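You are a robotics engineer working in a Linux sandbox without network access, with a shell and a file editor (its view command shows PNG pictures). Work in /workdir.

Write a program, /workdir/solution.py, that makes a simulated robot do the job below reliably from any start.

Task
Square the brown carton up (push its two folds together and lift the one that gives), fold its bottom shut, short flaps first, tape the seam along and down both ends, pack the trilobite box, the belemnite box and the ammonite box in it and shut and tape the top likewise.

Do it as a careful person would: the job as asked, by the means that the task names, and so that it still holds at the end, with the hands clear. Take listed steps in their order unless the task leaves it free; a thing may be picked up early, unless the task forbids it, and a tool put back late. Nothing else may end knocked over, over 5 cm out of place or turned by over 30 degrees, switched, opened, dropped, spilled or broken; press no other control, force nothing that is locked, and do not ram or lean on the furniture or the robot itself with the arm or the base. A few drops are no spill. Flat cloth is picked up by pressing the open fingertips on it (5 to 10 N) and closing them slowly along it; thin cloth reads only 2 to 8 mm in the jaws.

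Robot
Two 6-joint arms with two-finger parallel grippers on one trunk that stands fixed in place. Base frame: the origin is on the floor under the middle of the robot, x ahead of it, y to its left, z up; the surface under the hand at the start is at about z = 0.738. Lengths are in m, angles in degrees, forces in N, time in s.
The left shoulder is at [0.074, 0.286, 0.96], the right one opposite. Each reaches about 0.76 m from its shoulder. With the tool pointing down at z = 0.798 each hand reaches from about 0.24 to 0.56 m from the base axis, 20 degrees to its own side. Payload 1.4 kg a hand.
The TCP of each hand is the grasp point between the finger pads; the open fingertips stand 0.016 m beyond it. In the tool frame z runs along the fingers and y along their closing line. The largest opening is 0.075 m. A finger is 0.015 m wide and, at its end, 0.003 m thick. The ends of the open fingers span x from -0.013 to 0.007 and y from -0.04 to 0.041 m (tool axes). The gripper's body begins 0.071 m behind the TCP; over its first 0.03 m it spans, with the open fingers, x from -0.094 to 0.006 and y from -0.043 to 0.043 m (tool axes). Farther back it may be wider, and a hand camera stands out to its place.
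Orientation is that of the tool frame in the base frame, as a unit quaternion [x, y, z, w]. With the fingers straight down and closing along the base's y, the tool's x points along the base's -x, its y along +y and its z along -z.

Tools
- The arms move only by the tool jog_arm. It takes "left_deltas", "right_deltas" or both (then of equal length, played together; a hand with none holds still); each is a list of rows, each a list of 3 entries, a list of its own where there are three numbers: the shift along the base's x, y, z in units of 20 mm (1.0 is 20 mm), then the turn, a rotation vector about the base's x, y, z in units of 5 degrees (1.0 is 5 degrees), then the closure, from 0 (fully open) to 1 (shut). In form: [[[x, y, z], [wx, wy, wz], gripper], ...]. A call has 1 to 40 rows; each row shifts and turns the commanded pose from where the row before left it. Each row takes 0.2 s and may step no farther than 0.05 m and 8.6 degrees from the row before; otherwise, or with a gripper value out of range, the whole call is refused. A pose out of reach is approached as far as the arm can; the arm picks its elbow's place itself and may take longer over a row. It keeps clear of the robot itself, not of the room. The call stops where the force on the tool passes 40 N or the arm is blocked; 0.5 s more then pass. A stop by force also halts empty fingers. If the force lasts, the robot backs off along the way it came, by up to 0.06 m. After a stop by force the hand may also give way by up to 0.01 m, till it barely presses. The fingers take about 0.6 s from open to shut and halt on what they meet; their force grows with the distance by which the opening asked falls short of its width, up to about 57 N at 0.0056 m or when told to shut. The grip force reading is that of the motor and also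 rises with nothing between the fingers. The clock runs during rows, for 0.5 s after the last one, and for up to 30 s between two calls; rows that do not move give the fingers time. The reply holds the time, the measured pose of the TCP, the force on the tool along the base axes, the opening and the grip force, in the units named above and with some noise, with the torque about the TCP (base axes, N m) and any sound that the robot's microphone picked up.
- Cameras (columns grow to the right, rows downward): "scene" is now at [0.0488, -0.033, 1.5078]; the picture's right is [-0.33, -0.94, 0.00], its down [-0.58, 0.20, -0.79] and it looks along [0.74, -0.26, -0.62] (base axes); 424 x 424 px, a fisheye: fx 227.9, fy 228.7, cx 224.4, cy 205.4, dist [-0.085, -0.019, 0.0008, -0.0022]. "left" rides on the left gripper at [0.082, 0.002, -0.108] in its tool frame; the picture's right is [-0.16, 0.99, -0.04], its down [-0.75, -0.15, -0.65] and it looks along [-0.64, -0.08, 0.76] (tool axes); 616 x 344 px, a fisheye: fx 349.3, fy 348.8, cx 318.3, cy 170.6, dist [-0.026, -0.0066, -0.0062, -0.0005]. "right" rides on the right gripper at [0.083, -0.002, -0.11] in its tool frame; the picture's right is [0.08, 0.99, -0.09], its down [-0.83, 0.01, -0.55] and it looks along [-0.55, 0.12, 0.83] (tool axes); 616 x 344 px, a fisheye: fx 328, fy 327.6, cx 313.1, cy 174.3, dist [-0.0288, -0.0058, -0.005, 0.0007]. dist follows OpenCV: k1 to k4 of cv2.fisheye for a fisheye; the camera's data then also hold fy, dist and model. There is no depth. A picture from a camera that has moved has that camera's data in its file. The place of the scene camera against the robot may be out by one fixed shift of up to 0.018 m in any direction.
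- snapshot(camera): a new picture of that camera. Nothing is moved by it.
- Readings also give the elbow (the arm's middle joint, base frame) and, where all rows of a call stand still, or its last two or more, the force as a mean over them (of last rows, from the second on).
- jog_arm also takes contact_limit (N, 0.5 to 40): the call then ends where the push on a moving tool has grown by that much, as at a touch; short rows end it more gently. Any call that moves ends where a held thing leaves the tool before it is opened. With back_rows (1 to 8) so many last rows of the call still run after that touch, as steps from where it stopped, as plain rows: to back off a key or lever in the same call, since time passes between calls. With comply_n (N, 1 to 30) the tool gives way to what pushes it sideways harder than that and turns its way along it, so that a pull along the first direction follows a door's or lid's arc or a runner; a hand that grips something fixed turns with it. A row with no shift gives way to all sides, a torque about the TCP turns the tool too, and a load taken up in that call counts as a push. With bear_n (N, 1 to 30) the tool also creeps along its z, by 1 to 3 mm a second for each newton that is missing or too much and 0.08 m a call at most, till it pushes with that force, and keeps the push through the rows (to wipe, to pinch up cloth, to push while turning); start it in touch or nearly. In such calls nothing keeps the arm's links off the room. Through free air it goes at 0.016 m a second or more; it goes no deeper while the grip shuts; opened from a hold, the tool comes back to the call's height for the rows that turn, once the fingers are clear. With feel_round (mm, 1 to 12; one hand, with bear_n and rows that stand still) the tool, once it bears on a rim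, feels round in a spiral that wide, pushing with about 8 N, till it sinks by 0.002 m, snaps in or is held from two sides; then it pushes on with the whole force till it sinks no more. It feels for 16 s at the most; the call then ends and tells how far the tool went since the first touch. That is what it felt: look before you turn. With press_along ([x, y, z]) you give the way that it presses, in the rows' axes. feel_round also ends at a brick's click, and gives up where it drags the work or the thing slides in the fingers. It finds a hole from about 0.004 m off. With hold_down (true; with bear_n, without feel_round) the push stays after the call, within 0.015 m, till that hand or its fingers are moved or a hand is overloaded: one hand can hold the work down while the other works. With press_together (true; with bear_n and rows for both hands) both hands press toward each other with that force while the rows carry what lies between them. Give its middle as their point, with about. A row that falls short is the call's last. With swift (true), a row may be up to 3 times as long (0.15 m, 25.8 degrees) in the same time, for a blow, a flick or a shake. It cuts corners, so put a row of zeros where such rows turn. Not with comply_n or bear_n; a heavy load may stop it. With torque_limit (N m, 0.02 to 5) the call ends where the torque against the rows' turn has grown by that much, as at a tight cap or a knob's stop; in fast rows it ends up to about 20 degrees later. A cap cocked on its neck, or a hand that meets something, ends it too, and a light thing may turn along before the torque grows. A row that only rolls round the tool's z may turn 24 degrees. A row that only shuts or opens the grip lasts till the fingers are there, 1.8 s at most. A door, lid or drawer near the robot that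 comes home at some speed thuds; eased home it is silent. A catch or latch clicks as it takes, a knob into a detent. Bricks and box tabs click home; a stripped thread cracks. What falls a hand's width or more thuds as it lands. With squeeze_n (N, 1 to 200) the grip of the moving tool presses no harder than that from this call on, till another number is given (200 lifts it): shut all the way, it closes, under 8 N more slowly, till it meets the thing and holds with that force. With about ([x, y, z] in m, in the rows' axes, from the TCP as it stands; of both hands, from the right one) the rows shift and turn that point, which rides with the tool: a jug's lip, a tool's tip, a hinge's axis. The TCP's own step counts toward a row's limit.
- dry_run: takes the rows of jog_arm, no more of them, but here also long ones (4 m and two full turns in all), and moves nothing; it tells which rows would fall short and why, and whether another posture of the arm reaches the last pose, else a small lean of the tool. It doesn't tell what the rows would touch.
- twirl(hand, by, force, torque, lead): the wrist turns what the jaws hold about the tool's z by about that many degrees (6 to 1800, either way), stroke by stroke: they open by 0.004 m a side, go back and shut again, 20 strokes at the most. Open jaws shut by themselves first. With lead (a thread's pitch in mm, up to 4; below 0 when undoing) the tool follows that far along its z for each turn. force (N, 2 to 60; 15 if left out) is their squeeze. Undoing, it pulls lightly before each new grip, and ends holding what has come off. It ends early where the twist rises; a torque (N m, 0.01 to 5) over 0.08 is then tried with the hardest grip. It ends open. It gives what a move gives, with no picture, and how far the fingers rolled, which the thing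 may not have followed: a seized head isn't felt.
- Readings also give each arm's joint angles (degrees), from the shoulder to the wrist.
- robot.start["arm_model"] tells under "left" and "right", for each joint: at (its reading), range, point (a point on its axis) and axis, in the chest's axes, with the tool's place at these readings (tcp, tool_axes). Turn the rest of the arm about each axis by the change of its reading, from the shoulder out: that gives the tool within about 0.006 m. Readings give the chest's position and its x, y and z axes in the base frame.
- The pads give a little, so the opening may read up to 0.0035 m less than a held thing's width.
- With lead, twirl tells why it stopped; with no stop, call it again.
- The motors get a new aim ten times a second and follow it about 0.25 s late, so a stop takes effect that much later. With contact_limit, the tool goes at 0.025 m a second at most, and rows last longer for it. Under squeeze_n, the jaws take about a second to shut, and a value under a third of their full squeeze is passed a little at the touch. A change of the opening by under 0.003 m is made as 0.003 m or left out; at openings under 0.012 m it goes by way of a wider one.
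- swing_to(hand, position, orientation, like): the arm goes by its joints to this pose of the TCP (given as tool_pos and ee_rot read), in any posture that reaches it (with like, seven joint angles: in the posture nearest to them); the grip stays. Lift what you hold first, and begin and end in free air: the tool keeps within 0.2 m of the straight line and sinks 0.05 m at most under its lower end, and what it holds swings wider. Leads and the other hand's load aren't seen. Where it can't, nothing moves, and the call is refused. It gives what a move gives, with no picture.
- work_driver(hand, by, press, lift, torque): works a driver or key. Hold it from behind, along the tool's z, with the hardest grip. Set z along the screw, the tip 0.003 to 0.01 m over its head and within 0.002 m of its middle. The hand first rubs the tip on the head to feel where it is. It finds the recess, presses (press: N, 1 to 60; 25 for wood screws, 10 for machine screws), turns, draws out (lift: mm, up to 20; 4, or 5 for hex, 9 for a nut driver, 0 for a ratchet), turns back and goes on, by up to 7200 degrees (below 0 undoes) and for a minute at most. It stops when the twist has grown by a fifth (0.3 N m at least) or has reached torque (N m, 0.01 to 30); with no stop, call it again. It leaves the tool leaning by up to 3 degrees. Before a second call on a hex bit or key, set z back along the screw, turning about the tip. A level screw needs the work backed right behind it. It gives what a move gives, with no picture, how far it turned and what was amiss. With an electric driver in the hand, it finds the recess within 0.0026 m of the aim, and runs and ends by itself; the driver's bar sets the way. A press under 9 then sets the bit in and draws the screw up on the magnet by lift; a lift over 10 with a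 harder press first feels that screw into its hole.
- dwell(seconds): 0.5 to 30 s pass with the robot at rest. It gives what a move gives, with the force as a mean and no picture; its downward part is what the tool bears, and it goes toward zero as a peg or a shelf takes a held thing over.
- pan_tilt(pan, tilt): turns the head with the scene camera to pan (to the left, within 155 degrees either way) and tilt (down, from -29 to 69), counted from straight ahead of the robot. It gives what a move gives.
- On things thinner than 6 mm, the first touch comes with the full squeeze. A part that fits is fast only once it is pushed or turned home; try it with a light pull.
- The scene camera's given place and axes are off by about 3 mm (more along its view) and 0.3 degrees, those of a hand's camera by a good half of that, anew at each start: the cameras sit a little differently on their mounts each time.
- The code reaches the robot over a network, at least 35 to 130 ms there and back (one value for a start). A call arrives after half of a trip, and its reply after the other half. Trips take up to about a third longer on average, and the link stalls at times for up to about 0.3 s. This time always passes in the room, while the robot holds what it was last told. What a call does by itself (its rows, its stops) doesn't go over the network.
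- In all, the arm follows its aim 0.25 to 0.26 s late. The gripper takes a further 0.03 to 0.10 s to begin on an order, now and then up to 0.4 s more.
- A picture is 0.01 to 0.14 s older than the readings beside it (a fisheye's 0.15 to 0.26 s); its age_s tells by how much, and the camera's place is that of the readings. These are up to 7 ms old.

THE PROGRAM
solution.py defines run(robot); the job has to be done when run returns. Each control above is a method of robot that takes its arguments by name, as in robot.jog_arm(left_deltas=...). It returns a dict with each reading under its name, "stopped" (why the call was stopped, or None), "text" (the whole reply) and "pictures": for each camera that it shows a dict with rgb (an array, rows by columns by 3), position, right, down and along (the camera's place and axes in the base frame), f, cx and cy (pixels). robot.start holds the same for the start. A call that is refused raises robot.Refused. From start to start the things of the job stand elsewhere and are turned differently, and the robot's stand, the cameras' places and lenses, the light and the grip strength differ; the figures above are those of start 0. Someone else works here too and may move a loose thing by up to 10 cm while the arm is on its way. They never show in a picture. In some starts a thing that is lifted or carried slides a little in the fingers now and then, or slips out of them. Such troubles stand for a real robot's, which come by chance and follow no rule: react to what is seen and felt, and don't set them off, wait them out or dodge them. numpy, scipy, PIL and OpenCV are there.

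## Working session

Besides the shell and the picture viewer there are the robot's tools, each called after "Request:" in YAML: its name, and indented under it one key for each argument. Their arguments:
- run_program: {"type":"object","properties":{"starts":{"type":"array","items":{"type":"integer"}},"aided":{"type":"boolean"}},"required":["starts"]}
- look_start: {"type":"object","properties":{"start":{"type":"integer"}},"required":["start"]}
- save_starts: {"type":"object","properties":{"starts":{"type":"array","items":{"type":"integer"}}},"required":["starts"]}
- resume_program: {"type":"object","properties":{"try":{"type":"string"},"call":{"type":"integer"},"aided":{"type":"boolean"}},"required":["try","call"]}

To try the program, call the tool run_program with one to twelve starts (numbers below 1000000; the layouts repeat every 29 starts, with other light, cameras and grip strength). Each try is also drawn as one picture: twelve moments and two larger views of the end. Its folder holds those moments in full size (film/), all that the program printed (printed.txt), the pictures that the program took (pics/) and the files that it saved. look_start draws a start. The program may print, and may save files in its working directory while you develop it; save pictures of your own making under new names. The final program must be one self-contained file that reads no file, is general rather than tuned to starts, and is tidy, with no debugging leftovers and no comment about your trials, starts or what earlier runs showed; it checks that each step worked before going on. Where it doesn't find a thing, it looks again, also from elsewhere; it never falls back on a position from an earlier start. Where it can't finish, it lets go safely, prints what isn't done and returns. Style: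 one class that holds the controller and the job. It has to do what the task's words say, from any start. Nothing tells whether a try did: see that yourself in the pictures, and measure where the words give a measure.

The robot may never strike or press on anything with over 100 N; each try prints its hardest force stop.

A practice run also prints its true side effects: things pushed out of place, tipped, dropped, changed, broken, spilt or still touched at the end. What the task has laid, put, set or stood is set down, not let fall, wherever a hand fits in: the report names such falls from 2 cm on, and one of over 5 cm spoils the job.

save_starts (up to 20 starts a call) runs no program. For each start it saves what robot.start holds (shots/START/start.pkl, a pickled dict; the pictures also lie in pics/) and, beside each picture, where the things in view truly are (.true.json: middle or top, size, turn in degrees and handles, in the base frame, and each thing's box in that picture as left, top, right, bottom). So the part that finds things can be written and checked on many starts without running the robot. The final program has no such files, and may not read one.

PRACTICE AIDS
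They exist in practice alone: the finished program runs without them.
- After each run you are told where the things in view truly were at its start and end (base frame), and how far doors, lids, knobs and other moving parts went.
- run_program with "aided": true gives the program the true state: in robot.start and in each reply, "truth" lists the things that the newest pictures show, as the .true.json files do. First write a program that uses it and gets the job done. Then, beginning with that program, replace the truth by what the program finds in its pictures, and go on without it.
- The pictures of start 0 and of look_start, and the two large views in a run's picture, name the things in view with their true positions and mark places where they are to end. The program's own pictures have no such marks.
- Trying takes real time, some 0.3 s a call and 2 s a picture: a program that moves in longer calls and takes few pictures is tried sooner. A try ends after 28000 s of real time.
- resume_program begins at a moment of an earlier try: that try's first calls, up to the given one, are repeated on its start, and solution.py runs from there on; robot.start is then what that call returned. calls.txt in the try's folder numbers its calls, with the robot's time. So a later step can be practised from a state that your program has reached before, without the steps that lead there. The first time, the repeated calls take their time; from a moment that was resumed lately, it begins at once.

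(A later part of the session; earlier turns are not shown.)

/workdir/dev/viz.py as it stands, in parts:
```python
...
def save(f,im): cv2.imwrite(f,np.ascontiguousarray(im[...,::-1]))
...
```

View /workdir/runs/112_start500008/film.png

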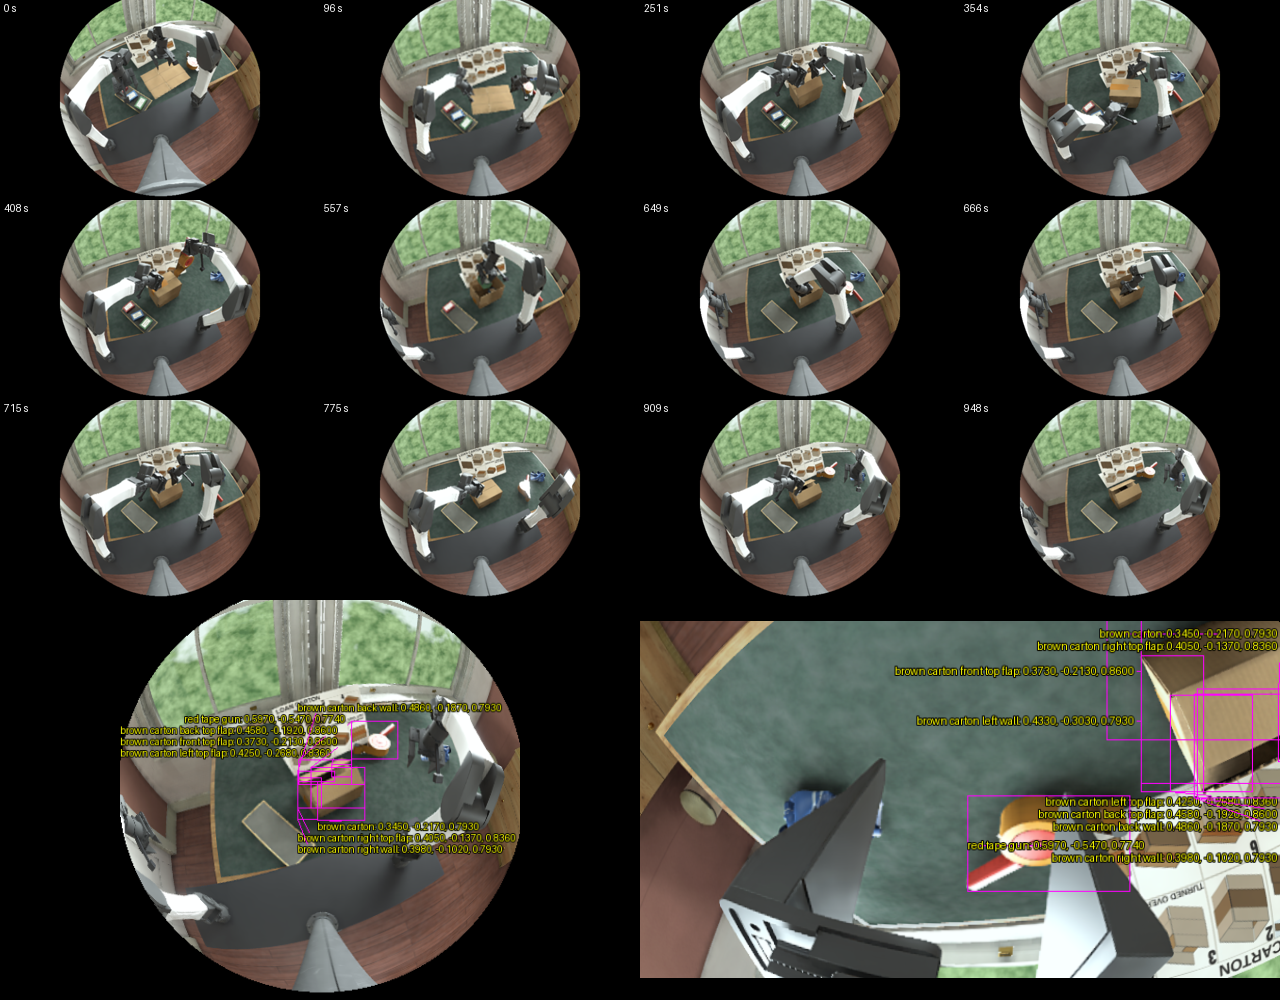

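```bash
cd /workdir && ls runs/112_start500008 runs/112_start500008/film; ls runs/112_start500008/pics | grep png | tail -n 40; cat runs/112_start500008/printed.txt
```

```text
runs/112_start500008:
calls.txt
film
film.png
pics
printed.txt
solution.py

runs/112_start500008/film:
00_0s.png
01_96s.png
02_251s.png
03_354s.png
04_408s.png
05_557s.png
06_649s.png
07_666s.png
08_715s.png
09_775s.png
10_909s.png
11_948s.png
260_scene.png
270_scene.png
274_right.png
284_scene.png
295_scene.png
298_right.png
302_right.png
313_scene.png
323_scene.png
326_right.png
330_left.png
347_right.png
356_scene.png
367_scene.png
370_right.png
373_scene.png
376_scene.png
378_scene.png
380_scene.png
383_scene.png
386_scene.png
388_scene.png
390_scene.png
402_scene.png
404_scene.png
413_scene.png
420_right.png
434_scene.png
442_scene.png
444_scene.png
457_scene.png
471_scene.png
474_right.png
488_right.png
491_right.png
505_scene.png
514_scene.png
517_scene.png
528_scene.png
531_scene.png
Stopped: the tape gun is out of reach. Not done: taping the top from one end, taping the top from the other end, putting the tape gun back.
```

```bash
cd /workdir && grep -n "def " src/p_tape.py; sed -n '/def gun_ease/,/def carry_gun/p' src/p_tape.py
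```

```text
4:    def on_flap(self, face, angle, radius=FLAP, out=CARD):
7:    def outward(self, face):
10:    def set_flaps(self, **angles):
13:    def plan_short(self, face):
21:    def on_short(self, face, angle, radius=FLAP):
24:    def press_short(self, face):
53:    def release_short(self, face, rest):
61:    def long_pose(self, face, angle, lean, depth=0.016):
67:    def plan_long(self, face):
74:    def bend_long(self, face, lean, force, *angles):
78:    def crease_long(self, face):
95:    def shut_far(self):
117:    def hold_flaps(self):
119:        def seam(x, z):
141:    def fold_flaps(self):
163:    def pick_up(self, hand, name, widths, weight, centre, balls, squeeze):
178:    def let_go(self, hand, opening):
184:    def put_down(self, hand, p, axes, point=TCP):
190:    def gun_pose(self, place, grip, above=0.0):
197:    def gun_ease(self, places, grips):
201:    def gun_crowding(self, places):
208:    def find_gun(self, faces=(1, -1)):
220:    def check_gun(self, grip):
233:    def take_gun(self, grip):
248:    def put_gun(self, place, grip):
252:    def plan_carry(self, target):
261:    def plan_drag(self):
276:    def move_gun(self, target):
287:    def drag_gun(self):
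305:    def topple_gun(self):
326:    def hoist(self, place, roll):
332:    def turning_place(self):
338:    def turn_gun_over(self):
355:    def make_room(self):
369:    def carry_gun(self, place):
386:    def roller_pose(self, x, y, z, pitch=90, push=TCP):
392:    def roll(self, *stops, step=0.008):
397:    def roller_place(self):
402:    def tape_wall(self):
416:    def tape_top(self, aside, edge):
433:    def lay_strip(self):
445:    def is_taped(self):
456:    def release_flaps(self):
460:    def tape_end(self, rest):
481:    def tape_first_end(self):
    def gun_ease(self, places, grips):
        return np.min([self.ease("right", *self.gun_pose(places, grips, above), TCP, ("table", "clutter"), opening=0.05, gun=[])
                       for above in (0, 0.08)], 0)

    def gun_crowding(self, places):
        """How much the gun at these places is too near other things or off the felt."""
        balls, roll = (points @ RESTS[self.face][0].T * [1, 1, 0] + 0.02 * Z for points in (GUN_BALLS[:, :3], ring(ROLL, 0.055)))
        things = self.room(places, balls, "gun")[0]
        head, handle = (self.room(places, outline)[1] for outline in (np.vstack([roll, balls[-4:]]), balls[:4]))
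        return lack(things, 0.04) + 2 * lack(things, 0.01) + lack(head, 0.02) + lack(handle, -0.03)

    def find_gun(self, faces=(1, -1)):
        """Look for the gun from the head, with the right arm out of the way."""
        for out in (80, 105, 10, 45):
            self.rest("right", out=out)
            view = self.look()
            self.track(view)
            place, score, face = self.spot_stray_gun(view, faces)
            self.note("gun", place, score, face)
            if score > 0.55:
                return self.set_gun(place, face)
        raise Trouble("the tape gun isn't to be seen")

    def check_gun(self, grip):
        """Look at the gun, from the open right hand if that can be done; False if it lies otherwise than it was thought to."""
        before, face, self.closure["right"] = self.gun, self.face, 0.1
        if face == 1:
            p, axes = self.gun_pose(before, grip, 0.1)
            self.travel({"right": (np.r_[(at(before, -0.03 * X) - axes @ (CAMERA + 0.22 * GAZE))[:2], p[2]], axes)}, TCP)
            place, score = self.spot_hub(self.look("right"))
            self.note("hub", place, score)
            self.set_gun(place if score > 0.55 else before, 1)
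        if face != 1 or score <= 0.55:
            self.find_gun()
        return self.face == face and apart(self.gun - before) < 0.03

    def take_gun(self, grip):
        """Look at the gun and pick it up; False if that didn't work."""
        if not self.check_gun(grip):
            return False
        self.travel({"right": self.gun_pose(self.gun, grip, 0.07)}, TCP)
        self.move("right", self.gun_pose(self.gun, grip), point=TCP, step=0.018)
        middle = self.gun + [0, 0, GUN_HEIGHT, 0]
        if not self.pick_up("right", "gun", (0.015, 0.028), GUN_WEIGHT, at(middle, 0.03 * X),
                            np.c_[at(middle, GUN_BALLS[:, :3] * [1, self.face, 1]), GUN_BALLS[:, 3]], 200):
            self.topple_gun()
            return False
        self.gun_home = self.gun if self.gun_home is None else self.gun_home
        self.nudge("right", 0.04 * Z, step=0.012)
        return True

    def put_gun(self, place, grip):
        self.put_down("right", *self.gun_pose(place, grip))
        self.set_gun(place, self.face)

    def plan_carry(self, target):
        """The grip and the place with which the gun gets nearest to a target in one go, and their ease."""
        shares = grid(np.linspace(1, 0.2, 5), np.linspace(1, 0, 5))
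        places = self.gun + shares[:, [0, 0, 0, 1]] * np.r_[(target - self.gun)[:3], wrap(target[3] - self.gun[3])]
        ease = np.minimum(self.gun_ease(self.gun, CARRYING), self.gun_ease(places[:, None], CARRYING))
        cost = 8 * lack(ease, 0.1) + (4 * self.gun_crowding(places) * (shares.min(1) < 1) - shares.mean(1))[:, None]
        where, which = np.unravel_index(cost.argmin(), cost.shape)
        return CARRYING[which], places[where], ease[where, which]

    def plan_drag(self):
        """The grip and the way, round the other things, that drag the gun in front of the right arm, and their ease."""
        grips, head = DRAGGING[self.face], unit(frame(self.gun)[1] @ RESTS[self.face][0] @ X * [1, 1, 0])
        grips = grips[np.argsort(lack(self.gun_ease(self.gun, grips), 0.4) + np.abs(grips[:, 3:5]) @ [0.001, 0.005])[:8]]
        ways = np.hstack([np.linspace(0, 1, 7)[:, None, None] * ring(TCP, 0.22, 24)
                          + np.outer([0, 1, 1, 0.9, 0.7, 0.4, 0], bow * head)[:, None] for bow in (0, 0.07, -0.07)])
        places = self.gun + ways @ np.eye(3, 4)
        ease = np.minimum.accumulate(self.gun_ease(places[:, :, None], grips))
        crowding = np.cumsum([self.gun_crowding(row) for row in places], 0)
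        far = np.linalg.norm(places[..., :2] - HANDY, axis=-1)
        cost = 2 * lack(ease, 0.4) + np.abs(grips[:, 4]) / 300 + (0.4 * crowding + far)[..., None]
        cost[0] = np.inf
        last, way, which = np.unravel_index(cost.argmin(), cost.shape)
        return grips[which], places[1:last + 1, way], ease[last, way, which]

    def move_gun(self, target):
        """Bring the lying gun nearer to a place; True if it is then seen to lie there."""
        grip, place, ease = self.plan_carry(target)
        if ease > -0.1:
            if self.take_gun(grip):
                self.put_gun(place, grip)
                return apart(place - target) < 0.025 and self.check_gun(grip)
        elif not self.drag_gun():
            raise Trouble("the tape gun is out of reach")
        return False

    def drag_gun(self):
        """Take hold of the gun where the hand can, and drag it nearer, or lift it if it stands; False if it can't be reached."""
        grip, way, ease = self.plan_drag()
        if ease < -0.2:
            return False
        self.closure["right"] = 0.0
        self.travel({"right": self.gun_pose(self.gun, grip, 0.07)}, TCP)
        self.move("right", self.gun_pose(self.gun, grip), point=TCP, step=0.015)
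        stands = self.face > 1
        self.jaws("right", 0.012, squeeze_n=30 if stands else 15)
        self.move("right", *[(*self.gun_pose(place, grip, 0.05 * stands), GUN_WEIGHT * stands * Z) for place in (self.gun, *way)],
                  self.gun_pose(way[-1], grip), point=TCP, step=0.012)
        self.jaws("right", OPENING)
        self.nudge("right", 0.08 * Z)
        self.set_gun(way[-1], self.face)
        self.find_gun({1, -1, self.face})
        return True

    def topple_gun(self):
        """Draw the fingertips briskly across the roll at a height at which they meet only a gun that stands on its rim."""
        middle, across = at(self.gun, RESTS[self.face][0] @ ROLL * [1, 1, 0] + 0.088 * Z), frame(self.gun)[1][:, 1]
        sides = self.gun + np.outer([0.11, -0.11], np.r_[across, 0])
        things, felt = self.room(sides, border(0.11, 0.04, 0.02), "gun")
        across = least([across, -across], np.linalg.norm(sides[:, :2] - HANDY, axis=1)
                       + 5 * lack(things, 0.04) + 2 * lack(felt, 0) - [0.04, 0])
        way = middle + np.outer([-0.095, -0.04, 0.05], across) + np.outer([0, 0, 0.028], Z)
        stances = STANCES[np.abs(STANCES[..., 1] @ across) > 0.6]
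        ease = self.ease("right", way[::2, None], stances, touch=(), gun=[], other=self.aim["left"]).min(0)
        if ease.max() > -0.3:
            axes = least(stances, lack(ease, 0.5) - stances[..., 2] @ (across / 3 - Z) + np.abs(stances[..., 0] @ across) / 4)
            self.closure["right"] = 1.0
            self.travel({"right": (way[0] + 0.08 * Z, axes)})
            self.move("right", (way[0], axes))
            self.move("right", *[(p, axes) for p in (*way[1:], way[2] + 0.05 * Z)], step=0.048)
        before = self.gun
        self.find_gun(RESTS)
        if self.face > 1 and apart(self.gun - before) < 0.02:
            self.find_gun()

    def hoist(self, place, roll):
        turn = rot("z", place[..., 3])
        return [(place[..., :3] + turn @ [along, HANDLE[1] * self.face, GUN_HEIGHT + above],
                 turn @ rot("y", lean) @ DOWN @ rot("z", roll))
                for along, above, lean in HOIST]

    def turning_place(self):
        places = self.places(0.02, range(0, 91, 10), self.parking, 0.1)
        things, felt = self.room(places, np.vstack([border(0.15, 0.06, 0.02), [0.02 * Z]]), "gun")
        ease = np.min([self.ease("right", *pose, TCP, gun=[]) for roll in (0, 180) for pose in self.hoist(places, roll)], 0)
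        return least(places, 8 * lack(things, 0.03) + 5 * lack(felt, 0.01) + lack(ease, 0.6))

    def turn_gun_over(self):
        """Raise the handle in a light grip till it is in line with the fingers, roll it by half a turn and lower it again."""
        up, down = self.hoist(self.gun, 0), self.hoist(self.gun, 180)[::-1]
        self.move("right", up[1], up[0], point=TCP, step=0.018)
        if self.pick_up("right", "gun", (0.015, 0.03), GUN_WEIGHT / 2, up[0][0], np.zeros((0, 4)), 12):
            self.move("right", *up[1:], point=TCP, step=0.015)
            self.jaws("right", 0, squeeze_n=200)
            p, axes = up[-1][0] + 0.04 * Z, up[-1][1]
            way = max((-90, 90), key=lambda roll: self.margin("right", p, axes @ rot("z", roll)))
            self.move("right", *[(p, axes @ rot("z", roll)) for roll in (0, way, 180)], down[0], point=TCP, step=0.015)
            self.jaws("right", 0, squeeze_n=12)
            self.move("right", *down[1:], point=TCP, step=0.015)
            self.let_go("right", 0.066)
            self.nudge("right", 0.09 * Z)
            self.set_gun(np.r_[at(self.gun, 2 * self.face * HANDLE[1] * Y), self.gun[3]], -self.face)
        self.find_gun()

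    def make_room(self):
        """Choose the carton's spot and lay the gun out of its way, turned so that the hand can take it for taping."""
        self.spot = self.choose_spot()
        places, flat_spot = self.places(0.02, range(10, 81, 10), self.gun, 0.25), self.flat_place("gun")
        busy = [box for place in (self.carton, flat_spot)
                for box in placed(place, FLAT + [(-0.22 * Y, np.eye(3), np.array([0.08, 0.05, 0.1]))])]
        busy += placed(self.spot, [(-0.08 * Y, np.eye(3), np.array([0.13, 0.16, 0.1]))])
        clear = np.min([box_distance(at_all(places, GUN_BALLS[:, :3]), box) - GUN_BALLS[:, 3] for box in busy], (0, 2))
        ease = np.minimum(self.gun_ease(places, TAPING), self.gun_ease(places, CARRYING[0]))
        self.parking = least(places, np.linalg.norm((places - self.gun) * [1, 1, 0, 0.001], axis=1)
                             + lack(ease, 0.5) + 3 * lack(ease, 0.2)
                             + 8 * self.gun_crowding(places) + 4 * lack(clear, 0.02))
        self.carry_gun(self.parking)

    def carry_gun(self, place):
```

```bash
cd /workdir && python3 - <<'E'
from PIL import Image, ImageDraw
import glob
names=[413,434,442,444,457,471,505,514,517,528,531]
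W=330
im=Image.new('RGB',(4*W,3*W))
for i,n in enumerate(names):
    a=Image.open(f'runs/112_start500008/pics/{n}_scene.png').crop((170,80,390,300)).resize((W,W),Image.LANCZOS)
    ImageDraw.Draw(a).text((3,3),str(n),fill='yellow')
    im.paste(a,(i%4*W,i//4*W))
im.save('/tmp/a.png')
E
sed -n '375,470p' runs/112_start500008/calls.txt | tr '\n' ';' | sed 's/ s / /g; s/jog_arm/J/g; s/snapshot/S/g'; cat src/d_ways.py; sed -n '/def carry_gun/,$p' src/p_tape.py
```

```text
375 699.1 J;376 700.8 J;377 704.4 J;378 706.9 J;379 709.7 J;380 710.7 J;381 712.3 J;382 714.9 J;383 714.9 S;384 717.2 J;385 719.3 J;386 720.5 J;387 721.7 J;388 728.5 J;389 729.7 dwell;390 729.7 S;391 731.1 J;392 732.5 J;393 733.2 J;394 734.4 J;395 735.9 J;396 744.9 J;397 745.6 swing_to;398 746.4 swing_to;399 748.0 J;400 748.7 J;401 749.9 J;402 753.9 J;403 753.9 S;404 759.9 J;405 761.4 J;406 764.4 J;407 767.2 J;408 768.3 J;409 769.5 J;410 772.0 J;411 772.1 S;412 774.8 J;413 774.8 S;414 778.9 J;415 780.3 J;416 781.0 J;417 781.8 J;418 783.1 J;419 784.5 J;420 789.9 J;421 791.4 J;422 792.2 J;423 793.1 J;424 794.5 J;425 798.5 J;426 798.5 S;427 804.7 J;428 805.5 J;429 806.2 J;430 810.2 J;431 813.8 J;432 815.0 J;433 822.8 J;434 824.1 J;435 827.7 J;436 828.4 J;437 829.6 J;438 830.8 J;439 834.1 J;440 834.2 S;441 839.6 J;442 840.8 dwell;443 840.8 S;444 842.2 J;445 843.5 J;446 844.3 J;447 845.0 J;448 846.0 J;449 847.4 J;450 848.9 J;451 850.5 J;452 851.2 J;453 852.2 J;454 853.6 J;455 854.5 J;456 855.7 dwell;457 855.7 S;458 862.1 J;459 863.3 dwell;460 863.3 S;461 864.7 J;462 866.1 J;463 866.8 J;464 868.0 J;465 869.5 J;466 878.2 J;467 879.0 swing_to;468 879.8 swing_to;469 881.3 J;470 882.1 J;# Ways to hold and to press. The best place for the work, which both hands reach well (x, y, heading):
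IDEAL = np.array([0.45, -0.2, 0, 10])
# Where the right hand reaches the gun however it is turned.
HANDY = np.array([0.37, -0.57])
# From this difference in tint on, the seam counts as taped.
TAPED = 0.2
# Where two fingertips squeeze the carton, by its posture or the height of its rim: half its size along x and y, height, force.
HUGS = {"flat": (0.095, 0.14, 0.011, 4), "lying": (0, LONG / 2 + CARD, 0.03, 3.5),
        UPENDED: (SHORT / 2 + CARD, LONG / 2 + CARD, 0.088, 3.5), UPRIGHT: (SHORT / 2 + CARD, LONG / 2 + CARD, 0.07, 6)}
# A squeezing hand's twist, pitch, lean and roll, and the share of the carton's turn that it leaves out.
SQUEEZES = np.vstack([grid(range(-45, 46, 15), [0], (27, 38, 50, 62), range(0, 360, 45), (0, 0.5)),
                      grid(range(-30, 31, 30), (-45, -25, 25), (27, 42), range(0, 360, 90), (0, 0.5))])
# A grip on the gun is the TCP in the gun's frame, the hand's lean lengthways, its tilt sideways and its roll.
TAPING = np.array([-0.047, HANDLE[1], -0.002, -24, 0, 180])
CARRYING = np.array([[-0.062, HANDLE[1], -0.005, lean, 0, roll] for roll, leans in ((0, (-12, -24, -36)), (180, (-24, -8, 8, 24)))
                     for lean in leans])
# The lying gun is dragged by its handle or from behind its roller; the standing one by the top of its roll.
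DRAGGING = {face: grid([turn[0] @ ROLL], [0], [0.07], range(-40, 41, 10), (-10, 0, 10), (0, 180)) if face > 1 else
            np.vstack([grid((-0.07, -0.125), [HANDLE[1]], [0.008], range(-56, 25, 16), range(-24, 25, 12), (0, 180)),
                       grid([0.125], [-0.042], [0.02], range(-8, 57, 16), range(-24, 25, 12), (15, 195))])
            for face, (turn, _) in RESTS.items()}
# The tool's axes in the gun's frame and the roller in the tool's frame; the gun sags a little in the taping grip.
TAPING_AXES = rot("y", TAPING[3]) @ DOWN @ rot("z", TAPING[5])
NOSE = (ROLLER + [-0.009, 0.003, -0.005] - TAPING[:3]) @ TAPING_AXES
# The way of a hand that raises the end of the gun's handle till it is in line with the fingers: along it, above it, lean.
HOIST = np.array([[-0.105, -0.004, -30], [-0.095, 0.05, -32], [-0.068, 0.1, -35], [-0.03, 0.147, -40], [-0.008, 0.167, -45]])
# The point on the sloping backs of the shut fingers that presses on a flap's edge, and the corner where they end.
BACK, CORNER = np.array([[-0.025, 0, 0.001], [-0.012, 0, 0.016]])
# A hold on a box is the box's place, the hand's tilt sideways, its lean lengthways and how far from the middle it grips.
HOLDS = grid([0], [0], [0], (0, 180), (-24, -12, 0, 12, 24), (-53, -41, -29, -17, -5, 7, 19, 31, 43), (-0.016, 0))
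STRAIGHT = (HOLDS[:, 4] == 0) & (HOLDS[:, 5] == -5) & (HOLDS[:, 6] < 0)
# The boxes go into the carton in a row: how far along it, and with which tilt.
SLOTS = (-0.055, -20), (0.055, 20), (0, 0)


def box_pose(hold, above=0.0):
    turn = rot("z", hold[..., 3]) @ rot("x", hold[..., 4])
    return hold[..., :3] + turn[..., 0] * hold[..., 6:] - 0.015 * turn[..., 2] + above * Z, turn @ rot("y", hold[..., 5]) @ DOWN


def squeeze_axes(side, twist, pitch, lean, roll=0):
    return rot("z", twist) @ rot("y", pitch) @ rot("x", side * lean) @ rot("z", roll) @ DOWN


def least(places, cost):
    return places[np.argmin(cost)]


def lack(value, wanted):
    return np.maximum(wanted - value, 0)


    def carry_gun(self, place):
        """Bring the gun to a place, lying on its proper face, also after a fall."""
        for _ in range(20):
            with suppress(Slip):
                if "gun" not in self.obstacles:
                    self.find_gun(RESTS)
                elif self.face > 1:
                    if np.linalg.norm(self.gun[:2] - HANDY) > 0.1:
                        self.drag_gun()
                    self.topple_gun()
                elif self.face < 0:
                    if self.move_gun(self.turning_place()):
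                        self.turn_gun_over()
                elif self.move_gun(place):
                    return
        raise Trouble("the tape gun can't be brought to its place")

    def roller_pose(self, x, y, z, pitch=90, push=TCP):
        """The roller's place by the carton's rim, the right hand's axes and its push."""
        return (at(self.carton, x, y, self.form.rim + z),
                rot("z", self.carton[3] - 90) @ rot("y", pitch) @ rot("x", 90) @ TAPING_AXES,
                frame(self.carton)[1] @ push)

    def roll(self, *stops, step=0.008):
        """Lead the gun's roller through these stops; True if tape is heard coming off the roll."""
        self.move("right", *[self.roller_pose(*stop) for stop in stops], point=NOSE, step=step, turn=3)
        return "rip" in str(self.reading.get("heard"))

    def roller_place(self):
        """Where the roller is in the carton's frame. The carton may have given way to it."""
        self.track()
        return (self.pose("right", NOSE)[0] - at(self.carton, 0, 0, self.form.rim)) @ frame(self.carton)[1]

    def tape_wall(self):
        """Roll tape up the right end; return how far aside the roller has to be aimed, and where the top begins."""
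        for aside in (0, -0.014, 0.014, -0.028):
            self.roll((aside, -0.13, -0.052), step=0.015)
            self.settle("right", point=NOSE, within=0.003)
            ripped = self.roll(*[(aside, -0.116, -0.052, 90, 6.5 * Y)] * 2, step=0.006)
            x = aside + np.clip(0.7 * self.miss("right", NOSE) @ self.outward("near"), -0.008, 0.008)
            self.track()
            if self.roll((x, -0.116, -0.028, 90, 6.5 * Y), step=0.006) or ripped:
                edge = np.clip(self.roller_place()[1] + 0.019, -0.105, -0.085)
                self.roll((x, -0.116, -0.004, 90, 6.5 * Y), step=0.004)
                return aside, edge
        return None

    def tape_top(self, aside, edge):
        """Roll tape from the right end to past the middle of the seam, and pull the gun back so that it cuts."""
        self.roll((aside, -0.118, 0.005), (aside, -0.118, 0.03), step=0.012)
        for edge in edge + np.array([0, 0.012, 0.024]):
            self.track()
            self.roll((aside, edge, 0.03, 85), step=0.012)
            self.settle("right", point=NOSE, within=0.003)
            self.roll((aside, edge, 0.016, 85, -7 * Z), step=0.005)
            miss = self.miss("right", NOSE) @ frame(self.carton)[1]
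            if miss[2] > -0.018:
                break
            self.roll((aside, -0.125, 0.03, 85))
        x = aside - np.clip(0.7 * miss[0], -0.008, 0.008)
        ripped = self.roll((x, edge + 0.01, 0.016, 85, Y - 7 * Z), (x, 0.012, 0.016, 85, Y - 7 * Z), step=0.01)
        self.roll((x, 0.012, 0.016, 85), (x, 0.012, 0.03, 85), (x, -0.04, 0.13, 85), step=0.02)
        return ripped

    def lay_strip(self):
        """While the left hand holds the flaps down, tape up the right end and along the seam; True if both were heard."""
        self.travel({"right": self.roller_pose(0, -0.17, 0)[:2]}, NOSE)
        self.track()
        found = self.tape_wall()
        ripped = bool(found) and self.tape_top(*found)
        if not found:
            self.roll((0, -0.17, 0), step=0.015)
        self.peek("right")
        self.put_gun(self.parking, TAPING)
        return ripped

    def is_taped(self):
        """Whether the right hand's camera sees tape on the right end and along the right half of the seam."""
        rim, self.closure["right"] = self.form.rim, 0.0
        self.travel({"right": (at(self.carton, 0.012, -0.18, rim + 0.08), squeeze_axes(1, self.carton[3], -10, 17, 90))})
        line = np.vstack([grid([0], [-LONG / 2 - CARD], rim - np.arange(0.003, 0.036, 0.008)),
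                          grid([0], np.arange(-0.1, -0.01, 0.008), [rim + CARD])])
        view = self.look("right")
        stripes = [self.stripe(view, line + aside * X) for aside in (0, -0.008, 0.008)]
        self.note(max(stripes, key=lambda stripe: (stripe > TAPED).sum()))
        return any((stripe < TAPED).sum() < 2 and len(stripe) > 0.7 * len(line) for stripe in stripes)

    def release_flaps(self):
        self.nudge("left", TCP)
        self.nudge("left", 0.07 * Z)

    def tape_end(self, rest):
        """Lay a strip until it is seen to lie there, and let go of the flaps. Without that strip they rest at this angle."""
        ripped = 0
        for _ in range(8):
            if not self.aim["left"][2].any():
                self.set_flaps(near=rest, far=rest)
                self.shove(self.spot)
                self.rest("right")
                self.hold_flaps()
            held = self.carton
            with suppress(Slip):
                if "gun" in self.obstacles and self.face == 1 and apart(self.gun - self.parking) < 0.06 and self.take_gun(TAPING):
                    ripped += self.lay_strip()
                    if ripped == 3 or self.is_taped():
                        return self.release_flaps()
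                    continue
            self.carry_gun(self.parking)
            if apart(self.carton - held) > 0.02 or np.linalg.norm(self.miss("left")) > 0.02:
                self.release_flaps()
        raise Trouble("the tape doesn't stick")

    def tape_first_end(self):
        """Tape one end and half of the seam. The other end then counts as the right one, so that it is turned there."""
        self.tape_end(50)
        self.set_carton(self.carton - [0, 0, 0, 180])
```

View /tmp/a.png

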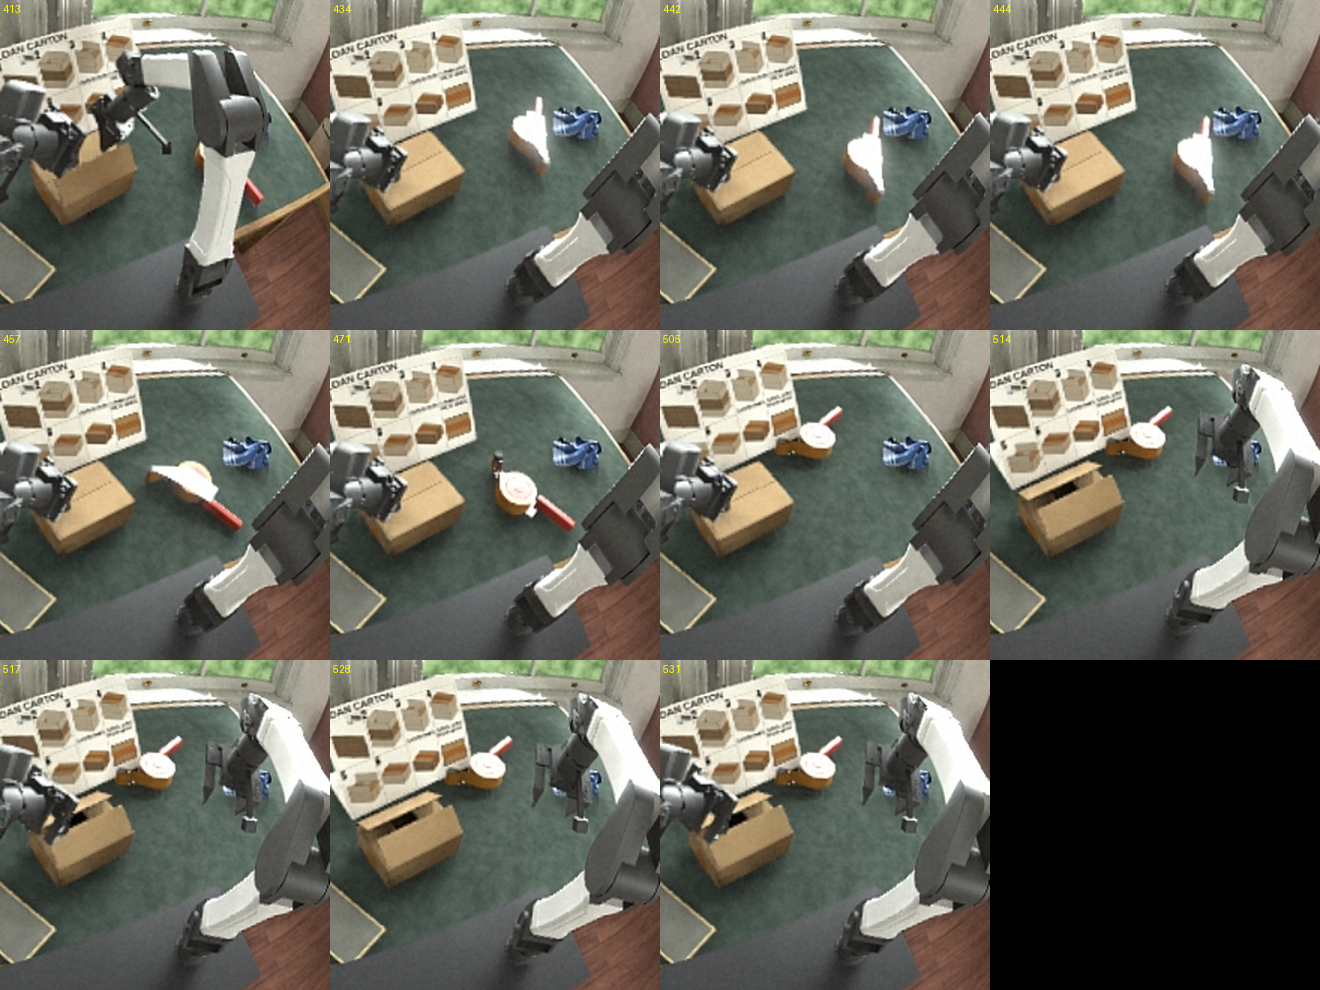

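```bash
cd /workdir && python3 - <<'E'
from PIL import Image, ImageDraw
import glob
im=Image.new('RGB',(4*320,3*320))
for i,d in enumerate(sorted(glob.glob('runs/112_start*'))):
    f=sorted(glob.glob(d+'/film/*'))[-1]
    a=Image.open(f); s=a.size[0]/424
    a=a.crop([int(v*s) for v in (130,100,340,310)]).resize((320,320),Image.LANCZOS)
    ImageDraw.Draw(a).text((3,3),d[-6:],fill='yellow')
    im.paste(a,(i%4*320,i//4*320))
im.save('/tmp/a.png')
E
grep -n -i -A3 "gun\|ROLL\|RESTS" src/b_shapes.py | head -70; cat dev/body_drop.py; cat dev/body_full.py
```

```text
8:# The gun's x runs from its handle to its roller; z points up from its middle as it lies.
9:GUN_HEIGHT, GUN_WEIGHT = 0.029, 4.5
10:HANDLE, ROLL, ROLLER = np.array([[-0.092, -0.0175, 0], [0.034, 0.0075, 0], [0.141, -0.05, 0]])
11:GUN = [(HANDLE, np.eye(3), np.array([0.062, 0.011, 0.016])),
12-       (np.array([0.105, -0.037, 0]), rot("z", -10), np.array([0.047, 0.016, 0.025]))] + [
13:    (ROLL, rot("z", turn), np.array([0.052, 0.0215, 0.025])) for turn in (0, 45, 90, 135)]
14-PLATE = [(np.array([0.02, -0.004, -0.027]), np.eye(3), np.array([0.064, 0.03, 0.001])),
15-         (np.array([0.103, -0.018, -0.027]), rot("z", -42), np.array([0.05, 0.014, 0.001]))]
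16-RED_PARTS = [(HANDLE, np.eye(3), np.array([0.062, 0.01, 0.016]))] + [
17:    (ROLL + 0.026 * Z, rot("z", turn), np.array([0.0365, 0.0098, 0.0002])) for turn in range(0, 180, 30)]
18:GUN_BALLS = np.array([[x, -0.0175, 0, 0.017] for x in (-0.138, -0.11, -0.08, -0.05)]
19-                     + [[0.034 + x, 0.0075 + y, 0, 0.028] for x in (-0.024, 0.024) for y in (-0.024, 0.024)]
20-                     + [[0.14, y, z, 0.014] for y in (-0.05, -0.025) for z in (-0.014, 0.014)])
21:# The gun's axes and the height of its middle as it lies on its proper face (1), on the other one (-1), or stands on its rim.
22:RESTS = {1: (np.eye(3), GUN_HEIGHT), -1: (rot("x", 180), GUN_HEIGHT), 2: (rot("y", -6) @ rot("x", 90), 0.046),
23-         3: (rot("y", 142) @ rot("x", 90), 0.082), 4: (rot("y", 201) @ rot("x", 90), 0.05)}
24-LEAFLET = [(np.array([0.1, 0, 0.095]), rot("y", 18), np.array([0.065, 0.21, 0.15]))]
25-BOARD = [(0.007 * Z, np.eye(3), np.array([0.062, 0.14, 0.007]))]
--
30:BOX_RESTS = np.array([[0.04, 0.025, 0.018], [0.04, 0.018, 0.025], [0.025, 0.018, 0.04]])
31-# The tints of the lids against their labels; and the mixes of tints against the felt that tell their paints, with their ranges.
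32-SPECIMENS = {"trilobite": [-0.12, -0.02, 0.14], "belemnite": [-0.055, 0.1, -0.045], "ammonite": [0.26, -0.12, -0.14]}
33-PAINTS = {"trilobite": ([-1, 0, 1], 0.1, 0.3), "belemnite": ([-0.47, 1.03, -0.47], 0.04, 0.1),
--
38:def gun_shape(place, face, parts=GUN):
39:    turn, height = RESTS[face]
40-    return placed(place, [(turn @ centre + height * Z, turn @ axes, half) for centre, axes, half in parts])
41-
42-
def drops(d,seed,count):
    rng=np.random.default_rng(seed)
    try:
        if 'gun' not in d.obstacles: d.carry_gun(d.parking); d.log('== recovered',d.n)
        for k in range(count):
            while not d.take_gun(TAPING): d.carry_gun(d.parking)
            kind=(k+seed)%4
            if kind==3:
                p,a=d.roller_pose(0,-0.17,0)[:2]; path=d.route('right',p-a@NOSE,a,d.aim['left']); d.play({'right':path[:int(len(path)*rng.uniform(.4,.85))]})
            else:
                d.travel({'right':d.roller_pose(0,-0.17,0)[:2]},NOSE)
                if kind==1: d.roll((0,-0.13,-0.052),step=.015)
                if kind==2: d.roll((0,-0.13,0.03),(0,rng.uniform(-.09,-.02),0.025,85),step=.015)
            d.peek(); d.log('== drop',kind,d.n); d.jaws('right',.03); d.let_go('right',OPENING); d.carry_gun(d.parking); d.log('== recovered',d.n)
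        d.log('== DONE')
    except (Trouble,d.robot.Refused) as e: d.log('TROUBLE',e)
def run(robot):
    Dev(robot).go()
```

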